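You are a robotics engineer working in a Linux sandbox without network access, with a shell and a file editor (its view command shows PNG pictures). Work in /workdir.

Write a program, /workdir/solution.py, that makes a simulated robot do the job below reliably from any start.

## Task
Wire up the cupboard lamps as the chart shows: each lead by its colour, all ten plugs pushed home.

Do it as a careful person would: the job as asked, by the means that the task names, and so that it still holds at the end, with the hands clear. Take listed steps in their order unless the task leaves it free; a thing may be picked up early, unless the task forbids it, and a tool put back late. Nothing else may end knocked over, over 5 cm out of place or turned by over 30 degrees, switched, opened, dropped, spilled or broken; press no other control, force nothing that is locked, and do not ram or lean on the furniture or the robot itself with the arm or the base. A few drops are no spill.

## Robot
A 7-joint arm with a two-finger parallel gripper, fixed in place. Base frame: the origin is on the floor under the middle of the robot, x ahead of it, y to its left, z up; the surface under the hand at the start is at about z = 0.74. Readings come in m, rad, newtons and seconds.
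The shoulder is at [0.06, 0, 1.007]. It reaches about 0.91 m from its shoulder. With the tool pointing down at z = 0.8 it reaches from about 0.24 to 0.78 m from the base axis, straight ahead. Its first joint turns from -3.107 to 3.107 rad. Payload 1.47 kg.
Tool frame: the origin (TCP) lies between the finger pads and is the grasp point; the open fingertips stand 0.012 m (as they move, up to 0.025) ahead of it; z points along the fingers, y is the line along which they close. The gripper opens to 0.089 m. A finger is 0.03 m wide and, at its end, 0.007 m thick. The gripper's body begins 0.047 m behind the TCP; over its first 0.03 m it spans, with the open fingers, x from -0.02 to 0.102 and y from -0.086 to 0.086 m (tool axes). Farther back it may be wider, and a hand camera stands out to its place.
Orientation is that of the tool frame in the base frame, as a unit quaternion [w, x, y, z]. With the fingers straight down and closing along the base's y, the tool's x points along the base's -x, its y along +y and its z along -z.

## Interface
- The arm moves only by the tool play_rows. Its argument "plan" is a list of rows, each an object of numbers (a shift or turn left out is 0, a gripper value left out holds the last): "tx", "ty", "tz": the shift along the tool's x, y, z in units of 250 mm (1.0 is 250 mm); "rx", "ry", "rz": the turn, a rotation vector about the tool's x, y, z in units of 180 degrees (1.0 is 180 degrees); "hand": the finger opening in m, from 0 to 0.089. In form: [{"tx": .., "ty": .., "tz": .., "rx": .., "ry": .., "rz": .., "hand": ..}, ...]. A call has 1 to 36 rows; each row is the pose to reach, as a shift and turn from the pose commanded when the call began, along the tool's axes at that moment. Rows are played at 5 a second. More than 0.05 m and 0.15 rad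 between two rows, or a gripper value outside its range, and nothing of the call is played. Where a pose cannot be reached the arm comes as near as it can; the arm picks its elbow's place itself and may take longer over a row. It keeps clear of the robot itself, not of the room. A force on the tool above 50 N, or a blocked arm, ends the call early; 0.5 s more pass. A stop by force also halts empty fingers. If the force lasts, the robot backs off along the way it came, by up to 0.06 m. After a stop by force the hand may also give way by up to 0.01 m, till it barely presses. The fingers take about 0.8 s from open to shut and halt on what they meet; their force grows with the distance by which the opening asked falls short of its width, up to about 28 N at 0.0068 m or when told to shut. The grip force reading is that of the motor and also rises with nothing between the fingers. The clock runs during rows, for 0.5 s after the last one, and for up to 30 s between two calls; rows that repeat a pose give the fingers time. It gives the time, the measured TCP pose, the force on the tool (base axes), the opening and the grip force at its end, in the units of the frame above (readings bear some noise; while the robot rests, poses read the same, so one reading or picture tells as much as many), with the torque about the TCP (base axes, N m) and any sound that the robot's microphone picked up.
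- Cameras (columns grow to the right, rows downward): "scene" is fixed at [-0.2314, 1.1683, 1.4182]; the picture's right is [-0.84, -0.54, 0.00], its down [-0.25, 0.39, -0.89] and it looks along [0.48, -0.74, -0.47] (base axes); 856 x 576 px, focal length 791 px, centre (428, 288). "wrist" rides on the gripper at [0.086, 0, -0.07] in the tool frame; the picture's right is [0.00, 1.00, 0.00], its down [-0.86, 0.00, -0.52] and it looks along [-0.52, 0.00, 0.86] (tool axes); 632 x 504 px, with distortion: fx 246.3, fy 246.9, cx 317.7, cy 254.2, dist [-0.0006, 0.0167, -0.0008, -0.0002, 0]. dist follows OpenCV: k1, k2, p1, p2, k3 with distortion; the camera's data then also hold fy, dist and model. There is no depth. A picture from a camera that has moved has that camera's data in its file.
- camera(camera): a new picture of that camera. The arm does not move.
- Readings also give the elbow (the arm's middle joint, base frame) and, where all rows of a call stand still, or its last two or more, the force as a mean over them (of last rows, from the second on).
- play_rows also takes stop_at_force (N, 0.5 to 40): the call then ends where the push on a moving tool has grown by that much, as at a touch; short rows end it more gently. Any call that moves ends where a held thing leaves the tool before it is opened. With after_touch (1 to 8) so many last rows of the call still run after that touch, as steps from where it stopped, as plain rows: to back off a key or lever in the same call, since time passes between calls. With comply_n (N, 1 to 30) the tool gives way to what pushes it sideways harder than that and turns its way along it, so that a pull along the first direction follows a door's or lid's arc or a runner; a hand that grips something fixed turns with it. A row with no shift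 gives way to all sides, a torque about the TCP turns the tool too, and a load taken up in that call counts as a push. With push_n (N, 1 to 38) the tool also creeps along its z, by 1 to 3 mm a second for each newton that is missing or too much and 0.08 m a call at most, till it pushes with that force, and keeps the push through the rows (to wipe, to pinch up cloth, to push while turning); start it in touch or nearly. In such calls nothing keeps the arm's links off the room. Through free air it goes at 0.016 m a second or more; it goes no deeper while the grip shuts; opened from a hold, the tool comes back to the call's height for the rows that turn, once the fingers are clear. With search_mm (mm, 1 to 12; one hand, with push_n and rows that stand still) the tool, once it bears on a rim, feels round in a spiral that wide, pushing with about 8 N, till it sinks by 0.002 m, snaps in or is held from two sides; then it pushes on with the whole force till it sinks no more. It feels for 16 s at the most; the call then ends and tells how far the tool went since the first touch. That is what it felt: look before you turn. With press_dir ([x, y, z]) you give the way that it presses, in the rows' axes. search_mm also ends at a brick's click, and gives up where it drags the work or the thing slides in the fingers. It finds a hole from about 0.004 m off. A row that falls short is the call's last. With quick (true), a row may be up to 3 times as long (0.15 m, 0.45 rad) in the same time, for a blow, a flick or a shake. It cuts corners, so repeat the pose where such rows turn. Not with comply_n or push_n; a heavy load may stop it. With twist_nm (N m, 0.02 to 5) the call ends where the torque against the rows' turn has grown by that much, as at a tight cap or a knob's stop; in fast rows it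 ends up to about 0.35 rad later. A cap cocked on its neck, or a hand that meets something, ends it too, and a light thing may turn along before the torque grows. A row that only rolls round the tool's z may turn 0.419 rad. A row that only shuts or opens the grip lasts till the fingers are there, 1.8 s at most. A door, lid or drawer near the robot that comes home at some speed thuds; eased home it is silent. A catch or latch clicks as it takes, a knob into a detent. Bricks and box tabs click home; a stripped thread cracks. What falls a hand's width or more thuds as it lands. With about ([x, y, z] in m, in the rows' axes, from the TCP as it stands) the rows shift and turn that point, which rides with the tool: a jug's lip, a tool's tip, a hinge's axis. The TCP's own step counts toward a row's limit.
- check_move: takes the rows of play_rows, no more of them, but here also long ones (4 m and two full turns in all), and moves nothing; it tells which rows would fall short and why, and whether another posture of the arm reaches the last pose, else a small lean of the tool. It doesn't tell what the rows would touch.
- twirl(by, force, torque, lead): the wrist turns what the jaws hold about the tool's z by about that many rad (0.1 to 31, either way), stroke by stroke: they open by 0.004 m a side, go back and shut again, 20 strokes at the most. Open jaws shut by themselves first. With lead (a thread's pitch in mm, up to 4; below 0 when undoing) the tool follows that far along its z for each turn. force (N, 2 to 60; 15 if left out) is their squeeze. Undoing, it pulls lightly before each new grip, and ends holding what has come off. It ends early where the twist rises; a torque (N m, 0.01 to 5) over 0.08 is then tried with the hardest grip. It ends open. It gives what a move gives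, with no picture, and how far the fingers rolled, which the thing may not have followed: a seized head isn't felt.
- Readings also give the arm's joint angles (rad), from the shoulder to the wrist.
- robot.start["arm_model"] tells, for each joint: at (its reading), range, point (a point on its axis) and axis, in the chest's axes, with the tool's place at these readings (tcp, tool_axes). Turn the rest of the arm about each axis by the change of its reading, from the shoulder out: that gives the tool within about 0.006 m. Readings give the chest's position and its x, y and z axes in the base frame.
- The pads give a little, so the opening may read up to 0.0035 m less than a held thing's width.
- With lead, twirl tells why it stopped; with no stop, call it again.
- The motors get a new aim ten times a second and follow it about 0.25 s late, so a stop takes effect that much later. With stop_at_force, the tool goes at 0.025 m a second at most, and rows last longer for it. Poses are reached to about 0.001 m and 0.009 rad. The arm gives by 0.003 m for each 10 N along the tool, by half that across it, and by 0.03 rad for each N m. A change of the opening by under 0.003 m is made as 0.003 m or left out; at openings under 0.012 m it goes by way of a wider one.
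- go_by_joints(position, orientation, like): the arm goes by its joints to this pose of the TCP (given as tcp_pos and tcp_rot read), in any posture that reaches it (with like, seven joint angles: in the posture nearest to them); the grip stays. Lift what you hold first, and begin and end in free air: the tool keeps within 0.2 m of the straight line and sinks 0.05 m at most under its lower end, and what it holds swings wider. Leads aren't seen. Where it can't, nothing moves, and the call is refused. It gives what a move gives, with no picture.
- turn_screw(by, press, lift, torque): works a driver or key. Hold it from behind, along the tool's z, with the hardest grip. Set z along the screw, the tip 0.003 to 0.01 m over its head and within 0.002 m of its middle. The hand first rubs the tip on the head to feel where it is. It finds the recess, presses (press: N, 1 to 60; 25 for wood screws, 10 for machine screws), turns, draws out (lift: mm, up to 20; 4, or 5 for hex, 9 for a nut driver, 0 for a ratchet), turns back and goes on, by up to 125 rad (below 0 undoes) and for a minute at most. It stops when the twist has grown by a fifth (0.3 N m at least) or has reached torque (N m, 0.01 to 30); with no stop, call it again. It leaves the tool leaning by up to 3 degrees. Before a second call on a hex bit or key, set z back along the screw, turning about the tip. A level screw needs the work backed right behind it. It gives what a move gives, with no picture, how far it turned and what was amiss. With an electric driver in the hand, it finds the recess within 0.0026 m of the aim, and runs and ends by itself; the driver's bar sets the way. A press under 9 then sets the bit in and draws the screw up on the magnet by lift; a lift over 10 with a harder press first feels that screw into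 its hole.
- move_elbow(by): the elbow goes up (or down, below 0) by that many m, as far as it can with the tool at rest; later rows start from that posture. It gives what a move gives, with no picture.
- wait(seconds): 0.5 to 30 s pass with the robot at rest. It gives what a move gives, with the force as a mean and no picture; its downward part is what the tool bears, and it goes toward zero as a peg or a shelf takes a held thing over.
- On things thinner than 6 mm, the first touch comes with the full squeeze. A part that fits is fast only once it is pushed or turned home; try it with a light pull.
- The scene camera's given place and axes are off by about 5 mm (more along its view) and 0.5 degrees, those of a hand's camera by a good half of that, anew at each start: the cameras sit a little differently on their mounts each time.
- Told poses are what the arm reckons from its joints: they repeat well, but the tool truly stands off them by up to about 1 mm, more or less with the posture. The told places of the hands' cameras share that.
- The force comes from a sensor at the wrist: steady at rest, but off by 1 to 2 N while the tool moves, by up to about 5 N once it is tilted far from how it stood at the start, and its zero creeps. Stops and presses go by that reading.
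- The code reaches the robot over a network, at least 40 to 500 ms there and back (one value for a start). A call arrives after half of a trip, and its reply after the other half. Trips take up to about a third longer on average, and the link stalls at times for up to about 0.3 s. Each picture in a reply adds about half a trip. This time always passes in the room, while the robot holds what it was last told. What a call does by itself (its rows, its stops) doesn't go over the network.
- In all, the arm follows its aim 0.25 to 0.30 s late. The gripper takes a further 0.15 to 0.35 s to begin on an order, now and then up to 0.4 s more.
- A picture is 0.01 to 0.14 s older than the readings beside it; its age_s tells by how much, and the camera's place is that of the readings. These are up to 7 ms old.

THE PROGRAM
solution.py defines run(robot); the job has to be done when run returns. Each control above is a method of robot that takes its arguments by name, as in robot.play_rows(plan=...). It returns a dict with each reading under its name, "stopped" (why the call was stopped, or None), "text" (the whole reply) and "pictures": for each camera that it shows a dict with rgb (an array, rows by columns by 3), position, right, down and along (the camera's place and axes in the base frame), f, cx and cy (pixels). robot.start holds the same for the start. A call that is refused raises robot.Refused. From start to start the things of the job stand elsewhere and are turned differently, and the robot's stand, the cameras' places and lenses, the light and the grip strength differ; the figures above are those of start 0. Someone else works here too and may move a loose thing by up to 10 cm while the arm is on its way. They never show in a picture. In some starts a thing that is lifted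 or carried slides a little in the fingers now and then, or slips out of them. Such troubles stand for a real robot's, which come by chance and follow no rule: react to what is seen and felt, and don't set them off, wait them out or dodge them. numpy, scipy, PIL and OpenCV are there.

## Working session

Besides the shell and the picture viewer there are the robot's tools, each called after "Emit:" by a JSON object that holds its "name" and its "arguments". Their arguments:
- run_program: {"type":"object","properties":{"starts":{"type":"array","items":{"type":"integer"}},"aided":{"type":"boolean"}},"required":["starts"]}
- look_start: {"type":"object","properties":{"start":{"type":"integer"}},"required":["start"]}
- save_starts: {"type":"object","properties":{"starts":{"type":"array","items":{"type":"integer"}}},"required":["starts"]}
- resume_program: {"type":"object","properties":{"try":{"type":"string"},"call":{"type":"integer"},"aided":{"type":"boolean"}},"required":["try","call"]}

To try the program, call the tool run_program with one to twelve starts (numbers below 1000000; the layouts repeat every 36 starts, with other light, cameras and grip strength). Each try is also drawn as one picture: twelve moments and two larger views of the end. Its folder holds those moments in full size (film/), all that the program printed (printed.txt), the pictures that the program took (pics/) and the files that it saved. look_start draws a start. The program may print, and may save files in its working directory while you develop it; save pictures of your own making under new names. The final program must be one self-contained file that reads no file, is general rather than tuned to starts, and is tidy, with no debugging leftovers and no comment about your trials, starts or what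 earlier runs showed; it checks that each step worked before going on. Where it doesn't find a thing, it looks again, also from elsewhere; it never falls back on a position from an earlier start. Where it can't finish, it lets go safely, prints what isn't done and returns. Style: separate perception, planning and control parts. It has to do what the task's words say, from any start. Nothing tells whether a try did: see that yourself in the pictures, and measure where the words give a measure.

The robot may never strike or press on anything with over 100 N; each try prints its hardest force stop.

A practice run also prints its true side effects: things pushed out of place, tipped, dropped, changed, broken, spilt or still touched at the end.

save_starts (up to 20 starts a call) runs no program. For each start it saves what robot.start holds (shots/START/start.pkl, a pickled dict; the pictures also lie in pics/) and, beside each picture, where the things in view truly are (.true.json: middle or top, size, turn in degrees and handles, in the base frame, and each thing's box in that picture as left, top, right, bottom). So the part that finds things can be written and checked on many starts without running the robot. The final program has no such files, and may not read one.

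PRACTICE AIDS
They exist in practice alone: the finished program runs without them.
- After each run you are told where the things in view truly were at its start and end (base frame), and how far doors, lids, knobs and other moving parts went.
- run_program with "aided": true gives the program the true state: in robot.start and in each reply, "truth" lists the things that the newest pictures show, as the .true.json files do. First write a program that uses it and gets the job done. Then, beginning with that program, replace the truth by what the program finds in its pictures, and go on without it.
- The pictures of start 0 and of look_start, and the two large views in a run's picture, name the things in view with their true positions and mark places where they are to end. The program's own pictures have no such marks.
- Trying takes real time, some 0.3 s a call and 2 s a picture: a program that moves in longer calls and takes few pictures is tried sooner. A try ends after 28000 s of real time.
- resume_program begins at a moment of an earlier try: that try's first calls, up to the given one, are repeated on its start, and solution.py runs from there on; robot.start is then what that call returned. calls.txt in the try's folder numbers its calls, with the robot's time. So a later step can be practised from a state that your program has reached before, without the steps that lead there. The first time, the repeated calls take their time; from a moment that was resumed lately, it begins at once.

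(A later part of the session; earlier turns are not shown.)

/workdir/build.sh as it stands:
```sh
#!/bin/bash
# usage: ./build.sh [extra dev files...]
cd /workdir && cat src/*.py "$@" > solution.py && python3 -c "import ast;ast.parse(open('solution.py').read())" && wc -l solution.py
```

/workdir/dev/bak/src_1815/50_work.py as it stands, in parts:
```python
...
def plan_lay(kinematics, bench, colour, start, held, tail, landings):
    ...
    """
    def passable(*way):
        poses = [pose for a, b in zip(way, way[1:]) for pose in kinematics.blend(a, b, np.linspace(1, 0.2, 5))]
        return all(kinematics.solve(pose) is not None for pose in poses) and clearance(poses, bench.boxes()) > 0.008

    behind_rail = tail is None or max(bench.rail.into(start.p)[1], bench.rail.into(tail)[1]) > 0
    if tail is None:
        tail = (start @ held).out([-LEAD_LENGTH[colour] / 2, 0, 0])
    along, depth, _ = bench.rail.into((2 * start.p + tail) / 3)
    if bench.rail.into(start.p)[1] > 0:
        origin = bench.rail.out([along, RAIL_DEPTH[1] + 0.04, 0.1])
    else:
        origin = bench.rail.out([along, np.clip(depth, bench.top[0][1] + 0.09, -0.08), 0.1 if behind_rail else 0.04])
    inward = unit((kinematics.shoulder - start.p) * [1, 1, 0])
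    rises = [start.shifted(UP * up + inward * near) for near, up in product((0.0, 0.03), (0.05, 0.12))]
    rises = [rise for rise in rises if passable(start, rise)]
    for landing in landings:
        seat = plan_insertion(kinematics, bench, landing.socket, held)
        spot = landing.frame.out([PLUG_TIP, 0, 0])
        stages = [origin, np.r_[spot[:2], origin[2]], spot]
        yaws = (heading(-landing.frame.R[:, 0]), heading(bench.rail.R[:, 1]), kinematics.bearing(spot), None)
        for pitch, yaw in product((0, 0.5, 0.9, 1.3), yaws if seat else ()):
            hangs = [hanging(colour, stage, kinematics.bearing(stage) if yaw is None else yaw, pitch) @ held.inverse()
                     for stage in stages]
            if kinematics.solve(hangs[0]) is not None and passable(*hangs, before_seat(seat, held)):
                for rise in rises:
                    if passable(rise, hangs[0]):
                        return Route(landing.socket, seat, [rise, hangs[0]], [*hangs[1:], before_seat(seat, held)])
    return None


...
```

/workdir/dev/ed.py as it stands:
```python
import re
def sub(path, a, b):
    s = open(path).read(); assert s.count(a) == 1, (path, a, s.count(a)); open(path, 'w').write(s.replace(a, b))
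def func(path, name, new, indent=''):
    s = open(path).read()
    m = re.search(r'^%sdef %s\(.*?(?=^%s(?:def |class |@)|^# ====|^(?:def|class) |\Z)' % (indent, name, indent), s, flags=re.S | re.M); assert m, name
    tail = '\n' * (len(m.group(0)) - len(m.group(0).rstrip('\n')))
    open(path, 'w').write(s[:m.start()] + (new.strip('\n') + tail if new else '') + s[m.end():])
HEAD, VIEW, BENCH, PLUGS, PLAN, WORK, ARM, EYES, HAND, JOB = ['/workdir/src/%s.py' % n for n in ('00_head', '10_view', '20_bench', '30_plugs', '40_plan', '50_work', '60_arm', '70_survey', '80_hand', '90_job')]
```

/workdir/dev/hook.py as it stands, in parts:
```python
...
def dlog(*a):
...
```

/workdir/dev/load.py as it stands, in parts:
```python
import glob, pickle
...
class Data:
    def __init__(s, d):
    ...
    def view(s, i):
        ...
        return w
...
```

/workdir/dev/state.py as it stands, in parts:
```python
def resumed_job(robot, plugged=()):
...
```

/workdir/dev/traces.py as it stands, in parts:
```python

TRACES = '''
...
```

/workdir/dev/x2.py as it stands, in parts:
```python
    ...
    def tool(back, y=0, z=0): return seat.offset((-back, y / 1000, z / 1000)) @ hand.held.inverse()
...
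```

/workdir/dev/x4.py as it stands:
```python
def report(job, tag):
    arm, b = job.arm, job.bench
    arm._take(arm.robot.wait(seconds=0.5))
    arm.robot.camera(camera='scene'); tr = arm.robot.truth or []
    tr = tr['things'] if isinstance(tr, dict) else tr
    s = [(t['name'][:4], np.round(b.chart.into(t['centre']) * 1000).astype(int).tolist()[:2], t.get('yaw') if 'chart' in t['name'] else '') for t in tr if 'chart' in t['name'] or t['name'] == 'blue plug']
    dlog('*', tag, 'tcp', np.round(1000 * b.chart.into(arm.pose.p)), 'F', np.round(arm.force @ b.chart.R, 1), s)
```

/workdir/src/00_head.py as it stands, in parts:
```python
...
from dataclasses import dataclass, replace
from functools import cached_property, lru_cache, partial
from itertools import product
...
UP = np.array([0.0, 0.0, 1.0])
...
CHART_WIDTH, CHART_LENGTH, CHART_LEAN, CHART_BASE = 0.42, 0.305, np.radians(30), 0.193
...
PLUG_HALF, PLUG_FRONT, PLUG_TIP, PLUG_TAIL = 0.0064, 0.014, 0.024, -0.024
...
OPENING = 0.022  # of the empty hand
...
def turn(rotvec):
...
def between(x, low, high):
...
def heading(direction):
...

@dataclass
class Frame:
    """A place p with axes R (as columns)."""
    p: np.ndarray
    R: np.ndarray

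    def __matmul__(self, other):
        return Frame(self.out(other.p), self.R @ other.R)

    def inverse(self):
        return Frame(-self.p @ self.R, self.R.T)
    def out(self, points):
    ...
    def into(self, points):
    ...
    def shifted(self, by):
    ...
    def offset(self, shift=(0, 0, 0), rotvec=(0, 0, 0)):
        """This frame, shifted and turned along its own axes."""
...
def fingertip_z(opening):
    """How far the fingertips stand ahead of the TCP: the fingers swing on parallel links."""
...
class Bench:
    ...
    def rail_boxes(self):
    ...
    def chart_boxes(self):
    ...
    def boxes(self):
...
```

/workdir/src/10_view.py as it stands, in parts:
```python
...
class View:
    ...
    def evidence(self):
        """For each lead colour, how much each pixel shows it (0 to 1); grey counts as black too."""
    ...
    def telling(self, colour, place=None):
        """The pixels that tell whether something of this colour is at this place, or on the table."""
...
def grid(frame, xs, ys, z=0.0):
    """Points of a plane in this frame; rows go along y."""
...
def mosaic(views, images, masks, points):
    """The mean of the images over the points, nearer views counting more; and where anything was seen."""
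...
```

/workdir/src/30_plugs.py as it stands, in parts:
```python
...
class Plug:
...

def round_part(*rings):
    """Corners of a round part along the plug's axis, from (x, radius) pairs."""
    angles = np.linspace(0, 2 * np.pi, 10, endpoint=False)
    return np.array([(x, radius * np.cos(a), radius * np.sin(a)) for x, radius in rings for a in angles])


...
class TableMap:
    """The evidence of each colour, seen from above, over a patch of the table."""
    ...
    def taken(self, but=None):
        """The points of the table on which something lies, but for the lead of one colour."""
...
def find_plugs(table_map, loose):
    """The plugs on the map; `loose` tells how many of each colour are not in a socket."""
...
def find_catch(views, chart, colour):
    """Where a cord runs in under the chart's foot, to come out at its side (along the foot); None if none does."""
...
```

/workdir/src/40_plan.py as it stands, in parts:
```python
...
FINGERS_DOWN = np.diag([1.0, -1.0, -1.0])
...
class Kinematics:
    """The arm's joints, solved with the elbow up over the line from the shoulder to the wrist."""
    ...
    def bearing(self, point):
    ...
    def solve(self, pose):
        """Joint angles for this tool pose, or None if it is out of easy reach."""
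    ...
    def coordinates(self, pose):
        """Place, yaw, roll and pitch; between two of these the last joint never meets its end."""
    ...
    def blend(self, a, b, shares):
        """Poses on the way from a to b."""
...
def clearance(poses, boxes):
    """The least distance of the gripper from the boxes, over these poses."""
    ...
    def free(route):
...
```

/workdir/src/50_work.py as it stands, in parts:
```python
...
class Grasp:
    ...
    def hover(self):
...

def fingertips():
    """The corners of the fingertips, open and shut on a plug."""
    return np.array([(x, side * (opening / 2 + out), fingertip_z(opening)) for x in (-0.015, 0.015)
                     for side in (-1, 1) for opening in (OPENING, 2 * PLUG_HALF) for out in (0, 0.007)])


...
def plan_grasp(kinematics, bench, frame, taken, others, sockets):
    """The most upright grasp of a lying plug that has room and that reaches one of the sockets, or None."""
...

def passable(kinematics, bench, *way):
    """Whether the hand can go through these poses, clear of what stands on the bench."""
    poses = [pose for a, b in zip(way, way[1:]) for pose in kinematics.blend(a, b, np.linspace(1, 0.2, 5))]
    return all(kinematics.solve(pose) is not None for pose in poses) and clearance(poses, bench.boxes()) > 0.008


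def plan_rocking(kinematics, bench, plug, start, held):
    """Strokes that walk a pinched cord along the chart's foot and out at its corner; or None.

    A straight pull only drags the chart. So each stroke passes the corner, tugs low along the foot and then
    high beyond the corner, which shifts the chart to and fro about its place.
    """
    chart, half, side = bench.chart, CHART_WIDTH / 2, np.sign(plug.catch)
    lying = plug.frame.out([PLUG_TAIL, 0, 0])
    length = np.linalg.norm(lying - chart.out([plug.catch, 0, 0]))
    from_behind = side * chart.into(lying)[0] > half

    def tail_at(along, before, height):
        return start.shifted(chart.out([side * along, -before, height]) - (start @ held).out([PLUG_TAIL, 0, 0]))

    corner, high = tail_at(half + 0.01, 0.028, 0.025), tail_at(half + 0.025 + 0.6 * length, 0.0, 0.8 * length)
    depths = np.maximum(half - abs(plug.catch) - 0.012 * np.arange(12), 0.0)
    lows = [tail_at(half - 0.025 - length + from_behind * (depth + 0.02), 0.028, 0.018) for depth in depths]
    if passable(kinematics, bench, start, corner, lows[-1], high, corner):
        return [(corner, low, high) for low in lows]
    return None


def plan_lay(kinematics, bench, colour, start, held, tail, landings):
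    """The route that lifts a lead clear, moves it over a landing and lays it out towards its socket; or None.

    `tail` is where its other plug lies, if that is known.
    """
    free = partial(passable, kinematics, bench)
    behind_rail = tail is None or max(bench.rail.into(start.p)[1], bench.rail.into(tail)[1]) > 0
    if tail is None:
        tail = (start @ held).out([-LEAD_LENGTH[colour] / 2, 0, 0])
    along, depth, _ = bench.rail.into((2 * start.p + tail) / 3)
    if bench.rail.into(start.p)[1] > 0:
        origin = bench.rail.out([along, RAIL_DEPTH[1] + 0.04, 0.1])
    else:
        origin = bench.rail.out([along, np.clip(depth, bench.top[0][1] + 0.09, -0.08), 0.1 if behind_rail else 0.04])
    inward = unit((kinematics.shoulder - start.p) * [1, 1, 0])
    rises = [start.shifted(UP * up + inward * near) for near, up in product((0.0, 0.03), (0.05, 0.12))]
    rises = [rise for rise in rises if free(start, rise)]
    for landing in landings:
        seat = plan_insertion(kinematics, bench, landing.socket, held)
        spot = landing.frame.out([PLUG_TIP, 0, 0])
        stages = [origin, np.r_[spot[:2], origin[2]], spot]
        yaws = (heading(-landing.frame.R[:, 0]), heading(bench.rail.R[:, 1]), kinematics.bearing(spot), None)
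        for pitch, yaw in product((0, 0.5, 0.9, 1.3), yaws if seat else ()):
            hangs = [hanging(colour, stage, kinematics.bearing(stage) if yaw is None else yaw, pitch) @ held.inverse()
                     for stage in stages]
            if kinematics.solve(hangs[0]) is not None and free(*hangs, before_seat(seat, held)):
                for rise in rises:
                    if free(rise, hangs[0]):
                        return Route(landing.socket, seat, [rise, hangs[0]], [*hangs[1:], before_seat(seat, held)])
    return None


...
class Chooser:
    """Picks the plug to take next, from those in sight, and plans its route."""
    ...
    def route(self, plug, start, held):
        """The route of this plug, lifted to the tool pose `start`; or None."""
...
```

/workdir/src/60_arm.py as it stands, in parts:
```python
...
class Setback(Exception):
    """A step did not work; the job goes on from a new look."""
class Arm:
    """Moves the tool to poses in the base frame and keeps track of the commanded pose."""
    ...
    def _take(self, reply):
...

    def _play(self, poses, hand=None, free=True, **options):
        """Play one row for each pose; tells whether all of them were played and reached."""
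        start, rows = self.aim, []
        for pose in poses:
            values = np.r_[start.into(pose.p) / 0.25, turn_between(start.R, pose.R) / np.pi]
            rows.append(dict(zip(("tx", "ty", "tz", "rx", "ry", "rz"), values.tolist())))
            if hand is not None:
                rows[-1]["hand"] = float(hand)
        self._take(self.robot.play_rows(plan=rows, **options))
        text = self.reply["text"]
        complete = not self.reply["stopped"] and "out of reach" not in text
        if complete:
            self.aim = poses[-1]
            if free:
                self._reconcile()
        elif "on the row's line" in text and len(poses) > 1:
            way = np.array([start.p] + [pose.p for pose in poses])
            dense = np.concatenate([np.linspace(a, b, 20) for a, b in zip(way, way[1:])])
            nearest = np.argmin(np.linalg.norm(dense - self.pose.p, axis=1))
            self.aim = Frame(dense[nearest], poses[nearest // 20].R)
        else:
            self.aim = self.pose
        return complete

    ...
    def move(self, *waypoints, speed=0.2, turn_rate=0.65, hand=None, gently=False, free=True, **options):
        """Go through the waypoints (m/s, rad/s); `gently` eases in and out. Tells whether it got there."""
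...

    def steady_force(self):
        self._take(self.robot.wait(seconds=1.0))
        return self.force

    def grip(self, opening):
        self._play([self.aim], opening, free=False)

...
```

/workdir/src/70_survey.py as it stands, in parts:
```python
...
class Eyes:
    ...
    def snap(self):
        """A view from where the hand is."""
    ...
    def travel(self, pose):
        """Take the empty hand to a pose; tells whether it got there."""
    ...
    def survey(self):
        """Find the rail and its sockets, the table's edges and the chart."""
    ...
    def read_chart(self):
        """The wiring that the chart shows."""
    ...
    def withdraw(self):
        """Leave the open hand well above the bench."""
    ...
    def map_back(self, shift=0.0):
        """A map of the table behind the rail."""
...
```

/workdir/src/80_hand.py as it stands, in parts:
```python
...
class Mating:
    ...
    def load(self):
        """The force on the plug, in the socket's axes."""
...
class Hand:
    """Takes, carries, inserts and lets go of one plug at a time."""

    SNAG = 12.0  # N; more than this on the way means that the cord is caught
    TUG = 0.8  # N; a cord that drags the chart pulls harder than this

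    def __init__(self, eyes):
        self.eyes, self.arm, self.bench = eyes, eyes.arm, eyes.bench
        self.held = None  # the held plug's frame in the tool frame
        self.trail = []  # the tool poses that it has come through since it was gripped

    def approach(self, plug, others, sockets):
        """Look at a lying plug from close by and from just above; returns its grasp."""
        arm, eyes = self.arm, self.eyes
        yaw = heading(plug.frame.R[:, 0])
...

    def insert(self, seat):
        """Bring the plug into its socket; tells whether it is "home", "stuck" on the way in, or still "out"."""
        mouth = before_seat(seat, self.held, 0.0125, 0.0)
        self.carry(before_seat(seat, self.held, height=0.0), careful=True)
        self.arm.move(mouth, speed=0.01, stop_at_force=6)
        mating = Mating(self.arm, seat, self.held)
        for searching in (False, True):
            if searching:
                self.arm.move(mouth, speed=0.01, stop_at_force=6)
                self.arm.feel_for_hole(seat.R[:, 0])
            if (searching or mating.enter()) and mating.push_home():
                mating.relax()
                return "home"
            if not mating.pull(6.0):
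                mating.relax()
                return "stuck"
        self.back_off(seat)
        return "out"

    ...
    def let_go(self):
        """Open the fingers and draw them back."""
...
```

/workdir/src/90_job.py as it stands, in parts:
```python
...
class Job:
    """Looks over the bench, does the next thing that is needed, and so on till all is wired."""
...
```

```bash
cd /workdir && cat > dev/pl1.py <<'E'
exec(open('/workdir/dev/load.py').read())
import sys, time
W = {'black': ['power unit OUT', 'dimmer IN'], 'grey': ['dimmer OUT', 'splitter IN'], 'red': ['splitter C', 'sink lamp'], 'yellow': ['splitter B', 'rack lamp'], 'blue': ['splitter A', 'coffee lamp']}
for run in ('017_start5','017_start32','017_start24'):
    d = Data('/workdir/runs/' + run); b = d.bench; s = int(run.split('start')[1])
    kin = Kinematics(pickle.load(open(f'/workdir/shots/{s}/start.pkl', 'rb')))
    (l, f), (r, bk) = b.top
    back = TableMap([d.view(13 + k) for k in range(4)], b.rail, (l, r), (0, bk), PLUG_HALF)
    plugs = find_plugs(back, Counter(blue=2))
    if s==32: plugs.append(Plug('blue', Frame(b.chart.out([0.403,0.1,PLUG_HALF]), b.chart.R@turn([0,0,0.35])),0.9))
    ch = Chooser(kin, b, W, back, plugs)
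    print(run)
    for p in plugs:
        p.catch = find_catch(back.views, b.chart, 'blue')
        g = plan_grasp(kin, b, p.frame, back.taken(), plugs, W['blue']); r = g and ch.route(p, g.hover(), g.held)
        print('  ', b.chart.into(p.frame.p)[:2].round(3), p.catch, g and round(g.cost, 2), r and r.socket, g and plan_rocking(kin,b,p,g.hover(),g.held) is not None)
        if g:
            ps=passable
            def dbg(kin,b,*way):
                for a,c in zip(way,way[1:]):
                    poses=kin.blend(a,c,np.linspace(1,0.2,5)); print('      ',b.chart.into(c.p).round(3),[kin.solve(q) is not None for q in poses], round(clearance(poses,b.chart_boxes()),4), round(clearance(poses,b.rail_boxes()),4))
            passable=dbg; plan_rocking(kin,b,p,g.hover(),g.held); passable=ps
E
python3 dev/pl1.py
```

```text
017_start5
   [-0.198 -0.127] 0.17955555555555552 None None None
   [0.314 0.044] 0.17955555555555552 2.4 splitter A True
       [ 0.239 -0.031  0.048] [True, True, True, True, True] 0.0176 0.0216
       [ 0.106 -0.031  0.041] [True, True, True, True, True] 0.0096 0.0243
       [ 0.324 -0.003  0.118] [True, True, True, True, True] 0.0124 0.0455
       [ 0.239 -0.031  0.048] [True, True, True, True, True] 0.0176 0.0216
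017_start32
   [-0.106 -0.082] 0.13845454545454544 0.0 None False
       [ 0.203 -0.034  0.045] [True, True, True, True, True] 0.0143 0.0257
       [-0.066 -0.034  0.038] [False, True, True, True, True] 0.0108 0.0313
       [ 0.358 -0.006  0.207] [True, True, True, True, True] 0.0228 0.0695
       [ 0.203 -0.034  0.045] [True, True, True, True, True] 0.0143 0.0257
   [0.403 0.1  ] 0.13845454545454544 0.0 None False
       [ 0.237 -0.022  0.045] [True, True, True, True, True] 0.0126 0.0286
       [-0.037 -0.022  0.038] [True, True, True, True, True] 0.0001 0.0369
       [0.407 0.006 0.227] [True, True, True, True, True] 0.0142 0.0771
       [ 0.237 -0.022  0.045] [True, True, True, True, True] 0.0126 0.0286
017_start24
   [ 0.263 -0.096] -0.19699999999999998 0.96 None False
       [-0.21  -0.03   0.048] [False, True, True, True, True] 0.0135 0.0277
       [ 0.271 -0.03   0.041] [True, True, True, True, True] 0.0105 0.0354
       [-0.493 -0.002  0.38 ] [False, False, False, True, True] 0.0389 0.0854
       [-0.21  -0.03   0.048] [False, False, False, False, False] 0.0135 0.0277
   [-0.254  0.042] -0.19699999999999998 None None None
```

```bash
cd /workdir && python3 dev/mkstate.py 017_start24 && tail -5 runs/017_start24/log.txt | cut -c1-250 && cat > dev/x5.py <<'E'
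def run(robot):
    job = resumed_job(robot); arm, hand, b = job.arm, job.hand, job.bench
    C = b.chart; s = arm.aim
    def by(x, y, z): return s.shifted(C.R @ [x, y, z])
    arm.move(by(0, 0, 0.02)); report(job, 'start')
    for x in (0.01, 0.02, 0.035, 0.05):
        arm.move(by(x, 0, 0.03), speed=0.02); report(job, 'pull')
    arm.move(by(0.0, 0, 0.06), speed=0.05); report(job, 'back')
    for z in (0.2, 0.25, 0.3):
        arm.move(by(0.0, 0, z), speed=0.03); report(job, 'up')
    job.eyes.snap()
E
./build.sh dev/state.py dev/x4.py dev/x5.py dev/hook.py
```

```text
  #49 play 3  t 66.6 [0.599, -0.0465, 0.7925] ypr [-97.1, -18.1, -0.0] F [-0.1, 0.2, -0.7] w 0.0215 q [0.2, 0.5, -0.2, 1.9, -0.3, 0.8, 1.9] 
  #50 play 10 {'stop_at_force': 5} t 69.2 [0.5981, -0.0546, 0.7683] ypr [-97.1, -18.3, -0.0] F [0.0, 0.0, -0.6] w 0.0215 q [0.2, 0.6, -0.2, 1.9, -0.3, 0.7, 1.9] 
  #51 play 1  t 70.6 [0.5981, -0.0544, 0.7694] ypr [-97.2, -18.6, 0.4] F [0.1, 0.1, -0.2] w 0.0133 q [0.2, 0.6, -0.2, 1.9, -0.3, 0.7, 2.0] 
held [0.0059, 0.0, 0.0255] [3.1015, -0.0, 0.5005]
real 53.1904 cpu 4.9448 rss 315
1979 solution.py
```

Emit:
{"name": "resume_program", "arguments": {"try": "017_start24", "call": 51, "aided": true}}

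```text
start 24: the program ran to its end; ended at 101 s after 28 calls; force stops 0; side effects: pel blue lead b is still touched; picture: runs/025_start24/film.png
truly, at the start (base frame, m): black lead middle [0.428, 0.48, 0.743]; black plug middle [0.42, 0.582, 0.746], turned -84.0 degrees; black plug middle [0.437, 0.379, 0.746], turned -84.0 degrees; grey lead middle [0.33, 0.431, 0.743]; grey plug middle [0.354, 0.53, 0.746], turned -104.0 degrees; grey plug middle [0.307, 0.332, 0.746], turned -106.0 degrees; red lead middle [0.391, 0.211, 0.743]; red plug middle [0.384, 0.322, 0.746], turned -170.0 degrees; red plug middle [0.396, 0.099, 0.746], turned 176.0 degrees; yellow lead middle [0.411, 0.072, 0.743]; yellow plug middle [0.409, 0.258, 0.746], turned -170.0 degrees; yellow plug middle [0.405, -0.115, 0.746], turned -175.0 degrees; blue lead middle [0.626, 0.202, 0.743]; blue plug middle [0.684, 0.462, 0.747], turned -122.0 degrees; blue plug middle [0.596, -0.067, 0.746], turned 73.0 degrees; wiring chart middle [0.763, 0.212, 0.873], turned -85.0 degrees
truly, at the end (base frame, m): black lead middle [0.428, 0.48, 0.743]; black plug middle [0.42, 0.582, 0.746], turned -84.0 degrees; black plug middle [0.437, 0.379, 0.746], turned -84.0 degrees; grey lead middle [0.33, 0.431, 0.743]; grey plug middle [0.354, 0.53, 0.746], turned -104.0 degrees; grey plug middle [0.307, 0.332, 0.746], turned -106.0 degrees; red lead middle [0.391, 0.211, 0.743]; red plug middle [0.384, 0.322, 0.746], turned -170.0 degrees; red plug middle [0.396, 0.099, 0.746], turned 176.0 degrees; yellow lead middle [0.411, 0.072, 0.743]; yellow plug middle [0.409, 0.258, 0.746], turned -170.0 degrees; yellow plug middle [0.405, -0.115, 0.746], turned -175.0 degrees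; blue lead middle [0.601, 0.092, 0.862]; blue plug middle [0.613, 0.296, 0.746], turned 163.0 degrees; blue plug middle [0.596, -0.069, 1.046], turned -160.0 degrees; wiring chart middle [0.764, 0.182, 0.873], turned -80.0 degrees
```

```bash
cd /workdir && grep '^\*' runs/025_start24/log.txt | cut -c1-200
```

```text
* start tcp [250.0, -94.0, 49.0] F [-0.3, 0.0, -0.7] [('blue', [-255, 41], ''), ('blue', [263, -97], ''), ('wiri', [1, 96], -85.0)]
* pull tcp [260.0, -94.0, 59.0] F [-0.9, 0.1, -0.8] [('blue', [-247, 36], ''), ('blue', [273, -96], ''), ('wiri', [8, 94], -83.0)]
* pull tcp [270.0, -94.0, 59.0] F [-0.7, 0.2, -0.8] [('blue', [-236, 32], ''), ('blue', [283, -97], ''), ('wiri', [15, 94], -82.0)]
* pull tcp [286.0, -93.0, 59.0] F [-0.7, 0.1, -0.7] [('blue', [-218, 29], ''), ('blue', [298, -97], ''), ('wiri', [25, 94], -81.0)]
* pull tcp [301.0, -94.0, 59.0] F [-0.2, -0.1, -0.8] [('blue', [-208, 14], ''), ('blue', [313, -97], ''), ('wiri', [31, 94], -80.0)]
* back tcp [250.0, -94.0, 90.0] F [-0.1, 0.0, -0.8] [('blue', [-213, 17], ''), ('blue', [264, -97], ''), ('wiri', [31, 94], -80.0)]
* up tcp [251.0, -94.0, 230.0] F [-0.1, 0.1, -1.0] [('blue', [-209, 10], ''), ('blue', [264, -97], ''), ('wiri', [31, 94], -80.0)]
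* up tcp [251.0, -95.0, 280.0] F [-0.2, 0.0, -0.9] [('blue', [-192, -10], ''), ('blue', [264, -97], ''), ('wiri', [31, 94], -80.0)]
* up tcp [252.0, -94.0, 329.0] F [-0.1, -0.1, -0.9] [('blue', [-97, -46], ''), ('blue', [265, -97], ''), ('wiri', [31, 94], -80.0)]
```

```bash
cd /workdir && cat > dev/x5.py <<'E'
def run(robot):
    job = resumed_job(robot); arm, hand, b = job.arm, job.hand, job.bench
    C = b.chart; held = Frame(np.array([0.0059, 0.0, 0.0255]), turn([3.1015, -0.0, 0.5005]))
    tail = (arm.pose @ held).out([PLUG_TAIL, 0, 0]); c = C.out([-0.2, 0, 0.003]); L = np.linalg.norm(tail - c)
    R = arm.aim.R; off = arm.aim.p - tail; dlog('* L', L)
    def at(x, y, z): return Frame(C.out([x, y, z]) + off, R)
    arm.move(arm.aim.shifted(UP * 0.03)); report(job, 'start')
    a = np.radians(45)
    for l in (L - 0.04, L - 0.01, L + 0.005, L + 0.02, L + 0.035, L + 0.05, L + 0.065):
        arm.move(at(-0.2 + l * np.cos(a) * 0.95, -0.3 * l * np.cos(a), l * np.sin(a)), speed=0.025 if l > L - 0.03 else 0.1); report(job, 'l %.3f' % (l - L))
E
./build.sh dev/state.py dev/x4.py dev/x5.py dev/hook.py
```

```text
1978 solution.py
```

Emit:
{"name": "resume_program", "arguments": {"try": "017_start24", "call": 51, "aided": true}}

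```text
start 24: the program ran to its end; ended at 94 s after 24 calls; force stops 0; side effects: pel blue lead b is still touched; picture: runs/026_start24/film.png
truly, at the start (base frame, m): black lead middle [0.428, 0.48, 0.743]; black plug middle [0.42, 0.582, 0.746], turned -84.0 degrees; black plug middle [0.437, 0.379, 0.746], turned -84.0 degrees; grey lead middle [0.33, 0.431, 0.743]; grey plug middle [0.354, 0.53, 0.746], turned -104.0 degrees; grey plug middle [0.307, 0.332, 0.746], turned -106.0 degrees; red lead middle [0.391, 0.211, 0.743]; red plug middle [0.384, 0.322, 0.746], turned -170.0 degrees; red plug middle [0.396, 0.099, 0.746], turned 176.0 degrees; yellow lead middle [0.411, 0.072, 0.743]; yellow plug middle [0.409, 0.258, 0.746], turned -170.0 degrees; yellow plug middle [0.405, -0.115, 0.746], turned -175.0 degrees; blue lead middle [0.626, 0.202, 0.743]; blue plug middle [0.684, 0.462, 0.747], turned -122.0 degrees; blue plug middle [0.596, -0.067, 0.746], turned 73.0 degrees; wiring chart middle [0.763, 0.212, 0.873], turned -85.0 degrees
truly, at the end (base frame, m): black lead middle [0.428, 0.48, 0.743]; black plug middle [0.42, 0.582, 0.746], turned -84.0 degrees; black plug middle [0.437, 0.379, 0.746], turned -84.0 degrees; grey lead middle [0.33, 0.431, 0.743]; grey plug middle [0.354, 0.53, 0.746], turned -104.0 degrees; grey plug middle [0.307, 0.332, 0.746], turned -106.0 degrees; red lead middle [0.391, 0.211, 0.743]; red plug middle [0.384, 0.322, 0.746], turned -170.0 degrees; red plug middle [0.396, 0.099, 0.746], turned 176.0 degrees; yellow lead middle [0.411, 0.072, 0.743]; yellow plug middle [0.409, 0.258, 0.746], turned -170.0 degrees; yellow plug middle [0.405, -0.115, 0.746], turned -175.0 degrees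; blue lead middle [0.574, 0.201, 0.911]; blue plug middle [0.617, 0.374, 0.747], turned -131.0 degrees; blue plug middle [0.569, 0.025, 1.103], turned -37.0 degrees; wiring chart middle [0.732, 0.161, 0.873], turned -71.0 degrees
```

```bash
cd /workdir && grep '^\*' runs/026_start24/log.txt | cut -c1-200
```

```text
* L 0.45
* start tcp [251.0, -93.0, 59.0] F [-0.4, 0.0, -0.8] [('blue', [-255, 41], ''), ('blue', [264, -96], ''), ('wiri', [1, 96], -85.0)]
* l -0.040 tcp [86.0, -89.0, 312.0] F [0.0, 0.1, -0.7] [('blue', [-255, 41], ''), ('blue', [99, -92], ''), ('wiri', [1, 96], -85.0)]
* l -0.010 tcp [106.0, -95.0, 333.0] F [-0.2, 0.1, -0.8] [('blue', [-255, 41], ''), ('blue', [119, -98], ''), ('wiri', [1, 96], -85.0)]
* l 0.005 tcp [116.0, -98.0, 343.0] F [-0.5, 0.1, -1.5] [('blue', [-255, 41], ''), ('blue', [129, -101], ''), ('wiri', [1, 96], -85.0)]
* l 0.020 tcp [126.0, -102.0, 354.0] F [-0.6, 0.3, -1.4] [('blue', [-232, 27], ''), ('blue', [140, -105], ''), ('wiri', [13, 86], -81.0)]
* l 0.035 tcp [135.0, -105.0, 366.0] F [-0.4, 0.0, -1.3] [('blue', [-211, 9], ''), ('blue', [148, -108], ''), ('wiri', [24, 77], -78.0)]
* l 0.050 tcp [146.0, -108.0, 375.0] F [-0.6, -0.0, -1.1] [('blue', [-192, -11], ''), ('blue', [159, -111], ''), ('wiri', [37, 69], -75.0)]
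* l 0.065 tcp [156.0, -112.0, 387.0] F [-0.7, 0.1, -1.4] [('blue', [-174, -34], ''), ('blue', [169, -115], ''), ('wiri', [49, 60], -71.0)]
```

```bash
cd /workdir && cp -r src dev/bak/src_1840_plugrock && cp dev/bak/src_1815/*.py src/ && cat > /tmp/e.py <<'E'
exec(open('/workdir/dev/ed.py').read())
sub(PLUGS, '''def round_part(*rings):''', '''@dataclass
class Pinch:
    """A cord that runs in under the chart's foot and comes out at its side."""
    colour: str
    along: float  # where it crosses the foot
    cord: list  # frames on its stretch in front of the chart, from the foot outwards


def round_part(*rings):''')
func(PLUGS, 'find_catch', '''
def find_pinch(views, chart, colour):
    """Where the chart pinches the cord of this colour; None if it doesn't."""
    images, masks = [view.evidence[colour] for view in views], [view.telling(colour) for view in views]

    def cord_at(xs, ys):
        """The cord's place (chart frame) at each of these x where it shows."""
        values = mosaic(views, images, masks, grid(chart, xs, ys, 0.002))[0][..., 0]
        return np.c_[xs, ys[values.argmax(axis=0)]][values.max(axis=0) > 0.4]

    half = CHART_WIDTH / 2
    for side in (-1, 1):
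        beside = cord_at(side * (half + np.array([0.014, 0.016, 0.018])), np.arange(-0.06, CHART_BASE, 0.001))
        before = cord_at(side * np.arange(0.0, half, 0.001), np.array([-0.014, -0.012]))
        if len(beside) > 1 and len(before) > 1:
            a, b = before[-1], np.median(beside, axis=0)
            along = a[0] + (b[0] - a[0]) * a[1] / min(a[1] - b[1], -1e-6)
            if side * along < half - 0.003:
                line = cord_at(along - side * np.arange(0.05, 0.24, 0.01), np.arange(-0.1, -0.008, 0.001))
                cord = [chart.offset((*place, 0), (0, 0, heading(last - onward)))
                        for last, place, onward in zip(line, line[2:], line[4:])]
                return Pinch(colour, along, cord)
    return None
''')
sub(WORK, '''def fingertips():''', '''@dataclass
class Rocking:
    """Tool poses that work a pinched cord loose."""
    grasp: Grasp
    corner: Frame  # in front of the chart's corner
    low: Frame  # tugs along the chart's foot
    high: Frame  # tugs up and beyond the corner


def fingertips():''')
sub(WORK, '''def plan_lay(kinematics, bench, colour, start, held, tail, landings):''', '''def passable(kinematics, bench, *way):
    """Whether the hand can go through these poses, clear of what stands on the bench."""
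    poses = [pose for a, b in zip(way, way[1:]) for pose in kinematics.blend(a, b, np.linspace(1, 0.2, 5))]
    return all(kinematics.solve(pose) is not None for pose in poses) and clearance(poses, bench.boxes()) > 0.008


def plan_rocking(kinematics, bench, pinch):
    """How to walk a pinched cord out at the chart's corner; or None.

    A straight pull only drags the chart. So the cord is taken close by and tugged one way and the other,
    which shifts the chart to and fro about its place.
    """
    chart, half, side = bench.chart, CHART_WIDTH / 2, np.sign(pinch.along)
    tips = Frame(np.array([0, 0, fingertip_z(OPENING)]), FINGERS_DOWN)
    outward = turn([0, 0, kinematics.bearing(chart.out([side * half, 0, 0]))])
    for spot, lean, about in product(pinch.cord, (0.0, 0.15, 0.3), (0.0, np.pi)):
        grasp = Grasp(spot.offset(UP * 0.0005, UP * about) @ tips.inverse(), tips, lean)
        length = np.linalg.norm(spot.p - chart.out([pinch.along, 0, 0]))
        axes = turn(-lean * outward[:, 1]) @ chart.R @ turn(UP * (about + np.pi * (side < 0)))
        places = [(half + 0.01, -0.033, 0.025), (half - 0.025 - length, -0.033, 0.018),
                  (half + 0.6 * length, -0.015, 0.8 * length - 0.02)]
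        corner, low, high = (Frame(chart.out([side * x, y, z]), axes) @ tips.inverse() for x, y, z in places)
        if (clearance([grasp.tool], bench.boxes()) > 0.002 and kinematics.solve(grasp.tool) is not None
                and passable(kinematics, bench, grasp.hover(), corner, low, high, corner)):
            return Rocking(grasp, corner, low, high)
    return None


def plan_lay(kinematics, bench, colour, start, held, tail, landings):''')
sub(WORK, '''    def passable(*way):
        poses = [pose for a, b in zip(way, way[1:]) for pose in kinematics.blend(a, b, np.linspace(1, 0.2, 5))]
        return all(kinematics.solve(pose) is not None for pose in poses) and clearance(poses, bench.boxes()) > 0.008

    behind_rail''', '''    free = partial(passable, kinematics, bench)
    behind_rail''')
sub(WORK, 'if passable(start, rise)]', 'if free(start, rise)]')
sub(WORK, 'and passable(*hangs, before_seat', 'and free(*hangs, before_seat')
sub(WORK, 'if passable(rise, hangs[0]):', 'if free(rise, hangs[0]):')
sub(HEAD, 'from functools import cached_property, lru_cache', 'from functools import cached_property, lru_cache, partial')
sub(ARM, '''    def grip(self, opening):''', '''    def steady_force(self):
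        self._take(self.robot.wait(seconds=1.0))
        return self.force

    def grip(self, opening):''')
E
python3 /tmp/e.py && cat > dev/pl1.py <<'E'
exec(open('/workdir/dev/load.py').read())
for run in ('017_start5','017_start32','017_start24'):
    d = Data('/workdir/runs/' + run); b = d.bench; s = int(run.split('start')[1])
    kin = Kinematics(pickle.load(open(f'/workdir/shots/{s}/start.pkl', 'rb')))
    p=find_pinch([d.view(13 + k) for k in range(4)], b.chart, 'blue')
    print(run,p.along,[(1000*b.chart.into(f.p)[:2]).round().tolist() for f in p.cord])
    r=plan_rocking(kin,b,p)
    if r: print('  ',r.grasp.cost,[(b.chart.into(f.p).round(3).tolist(),kin.coordinates(f)[3:].round(2).tolist()) for f in (r.grasp.tool,r.corner,r.low,r.high)])
E
python3 dev/pl1.py
```

```text
017_start5 0.17909999999999995 [[109.0, -28.0], [99.0, -33.0], [89.0, -38.0], [79.0, -42.0], [69.0, -45.0], [59.0, -49.0], [49.0, -54.0], [39.0, -58.0], [29.0, -61.0], [19.0, -64.0], [9.0, -66.0], [-1.0, -68.0], [-11.0, -71.0], [-21.0, -74.0], [-31.0, -77.0]]
017_start32 0.13845454545454544 [[68.0, -27.0], [58.0, -30.0], [48.0, -32.0], [38.0, -35.0], [28.0, -38.0], [18.0, -42.0], [8.0, -47.0], [-2.0, -50.0], [-12.0, -53.0], [-22.0, -55.0], [-32.0, -57.0], [-42.0, -60.0], [-52.0, -63.0], [-62.0, -66.0], [-72.0, -69.0]]
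   0.0 [([0.058, -0.03, 0.025], [-1.47, 0.0, -0.0]), ([0.22, -0.033, 0.05], [-1.74, 0.0, -0.0]), ([0.1, -0.033, 0.043], [-1.74, 0.0, -0.0]), ([0.261, -0.015, 0.073], [-1.74, 0.0, -0.0])]
017_start24 -0.19677142857142854 [[-127.0, -21.0], [-117.0, -23.0], [-107.0, -25.0], [-97.0, -27.0], [-87.0, -29.0], [-77.0, -30.0], [-67.0, -31.0], [-57.0, -33.0], [-47.0, -36.0], [-37.0, -37.0], [-27.0, -38.0], [-17.0, -39.0], [-7.0, -39.0], [3.0, -40.0], [13.0, -42.0]]
   0.15 [([-0.097, -0.027, 0.025], [1.49, 0.0, -0.0]), ([-0.218, -0.036, 0.05], [1.66, -0.13, 0.07]), ([-0.08, -0.036, 0.043], [1.66, -0.13, 0.07]), ([-0.27, -0.018, 0.088], [1.66, -0.13, 0.07])]
```

```bash
cd /workdir && cat > /tmp/e.py <<'E'
exec(open('/workdir/dev/ed.py').read())
func(WORK, 'plan_rocking', '''
def plan_rocking(kinematics, bench, pinch):
    """How to walk a pinched cord out at the chart's corner; or None.

    A straight pull only drags the chart. So the cord is taken close by and tugged one way and the other,
    which shifts the chart to and fro about its place.
    """
    chart, half, side = bench.chart, CHART_WIDTH / 2, np.sign(pinch.along)
    tips = Frame(np.array([0, 0, fingertip_z(OPENING)]), FINGERS_DOWN)
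    tangent = turn(UP * kinematics.bearing(chart.out([pinch.along, 0, 0])))[:, 1]

    def tips_at(frame, lean, about):
        return Frame(frame.p, turn(-lean * tangent) @ frame.R @ turn(UP * about)) @ tips.inverse()

    leans = (0.0, 0.12, 0.24)
    for low_lean, spot, lean, about in product(leans, pinch.cord[:8], leans + (0.36,), (0.0, np.pi)):
        grasp = Grasp(tips_at(spot.shifted(UP * 0.009 * low_lean), low_lean, about), tips, low_lean)
        if kinematics.solve(grasp.tool) is None or clearance([grasp.tool], bench.boxes()) < 0.002:
            continue
        length = np.linalg.norm(spot.p - chart.out([pinch.along, 0, 0]))
        places = [(half + 0.01, -0.033, 0.025), (half - 0.025 - length, -0.033, 0.018),
                  (half + 0.6 * length, -0.015, 0.8 * length - 0.02)]
        corner, low, high = (tips_at(chart.offset((side * x, y, z), UP * np.pi * (side < 0)), lean, about)
                             for x, y, z in places)
        if passable(kinematics, bench, grasp.hover(), corner, low, high, corner):
            return Rocking(grasp, corner, low, high)
    return None
''')
sub(HAND, '''    def insert(self, seat):''', '''    def grip_cord(self, grasp):
        """Come down astride a cord till a finger is on the table, and close the fingers."""
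        arm = self.arm
        if not self.eyes.travel(grasp.hover()):
            raise Setback("the pinched cord is out of reach")
        arm.move(grasp.tool.offset((0, 0, -0.02)), speed=0.08)
        arm.move(grasp.tool, speed=0.015, stop_at_force=3, free=False)
        if np.linalg.norm(arm.pose.p - grasp.tool.p) > 0.005:
            raise Setback("the fingers met something above the cord")
        arm.move(grasp.tool, hand=0.0, free=False)
        arm.grip(0.0)
        arm.move(grasp.tool.offset((0, 0, -0.015)), speed=0.025)

    def rock(self, rocking):
        """Tug a pinched cord to and fro till it has been slack both ways twice running."""
        arm, slack = self.arm, 0
        self.grip_cord(rocking.grasp)
        for _ in range(self.MOST_STROKES):
            forces = []
            for way in ([rocking.high], [rocking.corner, rocking.low]):
                if not arm.move(*way, speed=0.02, stop_at_force=self.SNAG) or not arm.holding_cord():
                    raise Setback("the pinched cord was lost or could not be moved")
                forces.append(arm.steady_force())
            slack = slack + 1 if np.linalg.norm(forces[0] - forces[1]) < self.TUG else 0
            if slack == 2:
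                self.let_go()
                return
        raise Setback("the cord is still pinched under the chart")

    def insert(self, seat):''')
sub(HAND, '''    SNAG = 12.0  # N; more than this on the way means that the cord is caught
''', '''    SNAG = 12.0  # N; more than this on the way means that the cord is caught
    TUG = 0.8  # N; a cord that drags the chart pulls harder than this
    MOST_STROKES = 14
''')
sub(ARM, '''    def _play(self''', '''    def holding_cord(self):
        return between(self.width, 0.0012, 0.008)

    def _play(self''')
E
python3 /tmp/e.py; python3 dev/pl1.py; cat > dev/x6.py <<'E'
_sf = Arm.steady_force
def _sf2(self):
    f = _sf(self); j = _STATE['job']; b = j.bench
    self.robot.camera(camera='scene'); tr = self.robot.truth or []
    tr = tr['things'] if isinstance(tr, dict) else tr
    if not any('chart' in t['name'] for t in tr):
        self.robot.camera(camera='wrist'); tr = self.robot.truth or []
        tr = tr['things'] if isinstance(tr, dict) else tr
    s = [(t['name'][:4], np.round(b.chart.into(t['centre']) * 1000).astype(int).tolist()[:2], t.get('yaw') if 'chart' in t['name'] else '') for t in tr if 'chart' in t['name'] or t['name'] == 'blue plug']
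    dlog('*', 'tcp', np.round(1000 * b.chart.into(self.pose.p)), 'F', np.round(f @ b.chart.R, 2), 'w', self.width, s)
    return f
Arm.steady_force = _sf2
def run(robot):
    job = Job(robot); _STATE['job'] = job; eyes, b = job.eyes, job.bench
    try:
        eyes.survey(); job.wiring = eyes.read_chart()
        back = eyes.map_back(); pinch = find_pinch(back.views, b.chart, 'blue'); dlog('* pinch', pinch.along)
        job.hand.rock(plan_rocking(job.kinematics, b, pinch))
        back = eyes.map_back(); pinch = find_pinch(back.views, b.chart, 'blue'); dlog('* pinch', pinch and pinch.along)
    finally: del _STATE['job']
    job.eyes.withdraw()
E
./build.sh dev/traces.py dev/x6.py dev/hook.py
```

```text
017_start5 0.17909999999999995 [[109.0, -28.0], [99.0, -33.0], [89.0, -38.0], [79.0, -42.0], [69.0, -45.0], [59.0, -49.0], [49.0, -54.0], [39.0, -58.0], [29.0, -61.0], [19.0, -64.0], [9.0, -66.0], [-1.0, -68.0], [-11.0, -71.0], [-21.0, -74.0], [-31.0, -77.0]]
   0.24 [([0.111, -0.034, 0.026], [-1.3, 0.24, 0.04]), ([0.222, -0.039, 0.049], [-1.75, 0.23, -0.07]), ([0.111, -0.039, 0.042], [-1.75, 0.23, -0.07]), ([0.257, -0.021, 0.065], [-1.75, 0.23, -0.07])]
017_start32 0.13845454545454544 [[68.0, -27.0], [58.0, -30.0], [48.0, -32.0], [38.0, -35.0], [28.0, -38.0], [18.0, -42.0], [8.0, -47.0], [-2.0, -50.0], [-12.0, -53.0], [-22.0, -55.0], [-32.0, -57.0], [-42.0, -60.0], [-52.0, -63.0], [-62.0, -66.0], [-72.0, -69.0]]
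   0.0 [([0.058, -0.03, 0.025], [-1.47, 0.0, -0.0]), ([0.22, -0.033, 0.05], [-1.74, 0.0, -0.0]), ([0.1, -0.033, 0.043], [-1.74, 0.0, -0.0]), ([0.261, -0.015, 0.073], [-1.74, 0.0, -0.0])]
017_start24 -0.19677142857142854 [[-127.0, -21.0], [-117.0, -23.0], [-107.0, -25.0], [-97.0, -27.0], [-87.0, -29.0], [-77.0, -30.0], [-67.0, -31.0], [-57.0, -33.0], [-47.0, -36.0], [-37.0, -37.0], [-27.0, -38.0], [-17.0, -39.0], [-7.0, -39.0], [3.0, -40.0], [13.0, -42.0]]
   0.0 [([-0.087, -0.029, 0.025], [1.52, 0.0, -0.0]), ([-0.219, -0.036, 0.05], [1.66, -0.11, 0.06]), ([-0.07, -0.036, 0.043], [1.66, -0.11, 0.06]), ([-0.277, -0.018, 0.096], [1.66, -0.11, 0.06])]
2028 solution.py
```

Emit:
{"name": "run_program", "arguments": {"starts": [5,32,24], "aided": true}}

```text
start 5: the program ran to its end; ended at 381 s after 162 calls; force stops 0; side effects: pel blue lead is still touched; picture: runs/027_start5/film.png
truly, at the start (base frame, m): black lead middle [0.579, 0.491, 0.743]; black plug middle [0.57, 0.593, 0.746], turned -84.0 degrees; black plug middle [0.588, 0.39, 0.746], turned -84.0 degrees; grey lead middle [0.475, 0.368, 0.743]; grey plug middle [0.507, 0.464, 0.746], turned -109.0 degrees; grey plug middle [0.442, 0.271, 0.746], turned -111.0 degrees; red lead middle [0.53, 0.153, 0.743]; red plug middle [0.528, 0.265, 0.746], turned -95.0 degrees; red plug middle [0.531, 0.041, 0.746], turned -90.0 degrees; yellow lead middle [0.505, 0.156, 0.743]; yellow plug middle [0.505, 0.343, 0.746], turned -174.0 degrees; yellow plug middle [0.506, -0.031, 0.746], turned -160.0 degrees; blue lead middle [0.795, 0.208, 0.743]; blue plug middle [0.757, 0.477, 0.746], turned -119.0 degrees; blue plug middle [0.836, -0.058, 0.746], turned -67.0 degrees
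truly, at the end (base frame, m): black lead middle [0.579, 0.491, 0.743]; black plug middle [0.57, 0.593, 0.746], turned -84.0 degrees; black plug middle [0.588, 0.39, 0.746], turned -84.0 degrees; grey lead middle [0.475, 0.368, 0.743]; grey plug middle [0.507, 0.464, 0.746], turned -109.0 degrees; grey plug middle [0.442, 0.271, 0.746], turned -111.0 degrees; red lead middle [0.53, 0.153, 0.743]; red plug middle [0.528, 0.265, 0.746], turned -95.0 degrees; red plug middle [0.531, 0.041, 0.746], turned -90.0 degrees; yellow lead middle [0.505, 0.156, 0.743]; yellow plug middle [0.505, 0.343, 0.746], turned -174.0 degrees; yellow plug middle [0.506, -0.031, 0.746], turned -160.0 degrees; blue lead middle [0.834, 0.213, 0.748]; blue plug middle [0.8, 0.452, 0.746], turned -133.0 degrees; blue plug middle [0.925, 0.015, 0.746], turned 49.0 degrees; wiring chart middle [0.94, 0.248, 0.873], turned -102.0 degrees
Traceback (most recent call last):
  File "solution.py", line 2001, in run
    try: _run(_Spy(robot))
         ~~~~^^^^^^^^^^^^^
  File "solution.py", line 1961, in run
    job.hand.rock(plan_rocking(job.kinematics, b, pinch))
    ~~~~~~~~~~~~~^^^^^^^^^^^^^^^^^^^^^^^^^^^^^^^^^^^^^^^^
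  File "solution.py", line 1702, in rock
    raise Setback("the cord is still pinched under the chart")
<run_path>.Setback: the cord is still pinched under the chart

start 32: the program ran to its end; ended at 401 s after 158 calls; force stops 0; side effects: pel blue lead is still touched; picture: runs/027_start32/film.png
truly, at the start (base frame, m): black lead middle [0.407, 0.352, 0.743]; black plug middle [0.407, 0.454, 0.746], turned -89.0 degrees; black plug middle [0.406, 0.251, 0.746], turned -89.0 degrees; grey lead middle [0.365, 0.516, 0.743]; grey plug middle [0.415, 0.605, 0.746], turned -120.0 degrees; grey plug middle [0.315, 0.428, 0.746], turned -122.0 degrees; red lead middle [0.442, -0.012, 0.743]; red plug middle [0.441, 0.1, 0.746], turned -95.0 degrees; red plug middle [0.442, -0.124, 0.746], turned -91.0 degrees; yellow lead middle [0.377, 0.027, 0.743]; yellow plug middle [0.361, 0.214, 0.746], turned -170.0 degrees; yellow plug middle [0.392, -0.159, 0.746], turned -155.0 degrees; blue lead middle [0.67, 0.177, 0.744]; blue plug middle [0.62, 0.443, 0.746], turned 65.0 degrees; blue plug middle [0.716, -0.089, 0.746], turned 124.0 degrees; wiring chart middle [0.777, 0.303, 0.873], turned -99.0 degrees
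truly, at the end (base frame, m): black lead middle [0.407, 0.352, 0.743]; black plug middle [0.407, 0.454, 0.746], turned -89.0 degrees; black plug middle [0.406, 0.251, 0.746], turned -89.0 degrees; grey lead middle [0.365, 0.516, 0.743]; grey plug middle [0.415, 0.605, 0.746], turned -120.0 degrees; grey plug middle [0.315, 0.428, 0.746], turned -122.0 degrees; red lead middle [0.442, -0.012, 0.743]; red plug middle [0.441, 0.1, 0.746], turned -95.0 degrees; red plug middle [0.442, -0.124, 0.746], turned -91.0 degrees; yellow lead middle [0.377, 0.027, 0.743]; yellow plug middle [0.361, 0.214, 0.746], turned -170.0 degrees; yellow plug middle [0.392, -0.159, 0.746], turned -155.0 degrees; blue lead middle [0.662, 0.082, 0.757]; blue plug middle [0.639, 0.234, 0.749], turned 180.0 degrees; wiring chart middle [0.758, 0.268, 0.873], turned -101.0 degrees
Traceback (most recent call last):
  File "solution.py", line 2001, in run
    try: _run(_Spy(robot))
         ~~~~^^^^^^^^^^^^^
  File "solution.py", line 1961, in run
    job.hand.rock(plan_rocking(job.kinematics, b, pinch))
    ~~~~~~~~~~~~~^^^^^^^^^^^^^^^^^^^^^^^^^^^^^^^^^^^^^^^^
  File "solution.py", line 1696, in rock
    raise Setback("the pinched cord was lost or could not be moved")
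<run_path>.Setback: the pinched cord was lost or could not be moved

start 24: the program ran to its end; ended at 139 s after 68 calls; force stops 0; side effects: pel blue lead is still touched; picture: runs/027_start24/film.png
truly, at the start (base frame, m): black lead middle [0.428, 0.48, 0.743]; black plug middle [0.42, 0.582, 0.746], turned -84.0 degrees; black plug middle [0.437, 0.379, 0.746], turned -84.0 degrees; grey lead middle [0.33, 0.431, 0.743]; grey plug middle [0.354, 0.53, 0.746], turned -104.0 degrees; grey plug middle [0.307, 0.332, 0.746], turned -106.0 degrees; red lead middle [0.391, 0.211, 0.743]; red plug middle [0.384, 0.322, 0.746], turned -170.0 degrees; red plug middle [0.396, 0.099, 0.746], turned 176.0 degrees; yellow lead middle [0.411, 0.072, 0.743]; yellow plug middle [0.409, 0.258, 0.746], turned -170.0 degrees; yellow plug middle [0.405, -0.115, 0.746], turned -175.0 degrees; blue lead middle [0.626, 0.202, 0.743]; blue plug middle [0.684, 0.462, 0.747], turned -122.0 degrees; blue plug middle [0.596, -0.067, 0.746], turned 73.0 degrees; wiring chart middle [0.763, 0.212, 0.873], turned -85.0 degrees
truly, at the end (base frame, m): black lead middle [0.428, 0.48, 0.743]; black plug middle [0.42, 0.582, 0.746], turned -84.0 degrees; black plug middle [0.437, 0.379, 0.746], turned -84.0 degrees; grey lead middle [0.33, 0.431, 0.743]; grey plug middle [0.354, 0.53, 0.746], turned -104.0 degrees; grey plug middle [0.307, 0.332, 0.746], turned -106.0 degrees; red lead middle [0.391, 0.211, 0.743]; red plug middle [0.384, 0.322, 0.746], turned -170.0 degrees; red plug middle [0.396, 0.099, 0.746], turned 176.0 degrees; yellow lead middle [0.411, 0.072, 0.743]; yellow plug middle [0.409, 0.258, 0.746], turned -170.0 degrees; yellow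 plug middle [0.405, -0.115, 0.746], turned -175.0 degrees; blue lead middle [0.629, 0.384, 0.769]; blue plug middle [0.712, 0.495, 0.748], turned -112.0 degrees; blue plug middle [0.609, 0.136, 0.746], turned 1.0 degrees; wiring chart middle [0.76, 0.21, 0.873], turned -83.0 degrees
Traceback (most recent call last):
  File "solution.py", line 2001, in run
    try: _run(_Spy(robot))
         ~~~~^^^^^^^^^^^^^
  File "solution.py", line 1961, in run
    job.hand.rock(plan_rocking(job.kinematics, b, pinch))
    ~~~~~~~~~~~~~^^^^^^^^^^^^^^^^^^^^^^^^^^^^^^^^^^^^^^^^
  File "solution.py", line 1696, in rock
    raise Setback("the pinched cord was lost or could not be moved")
<run_path>.Setback: the pinched cord was lost or could not be moved
```

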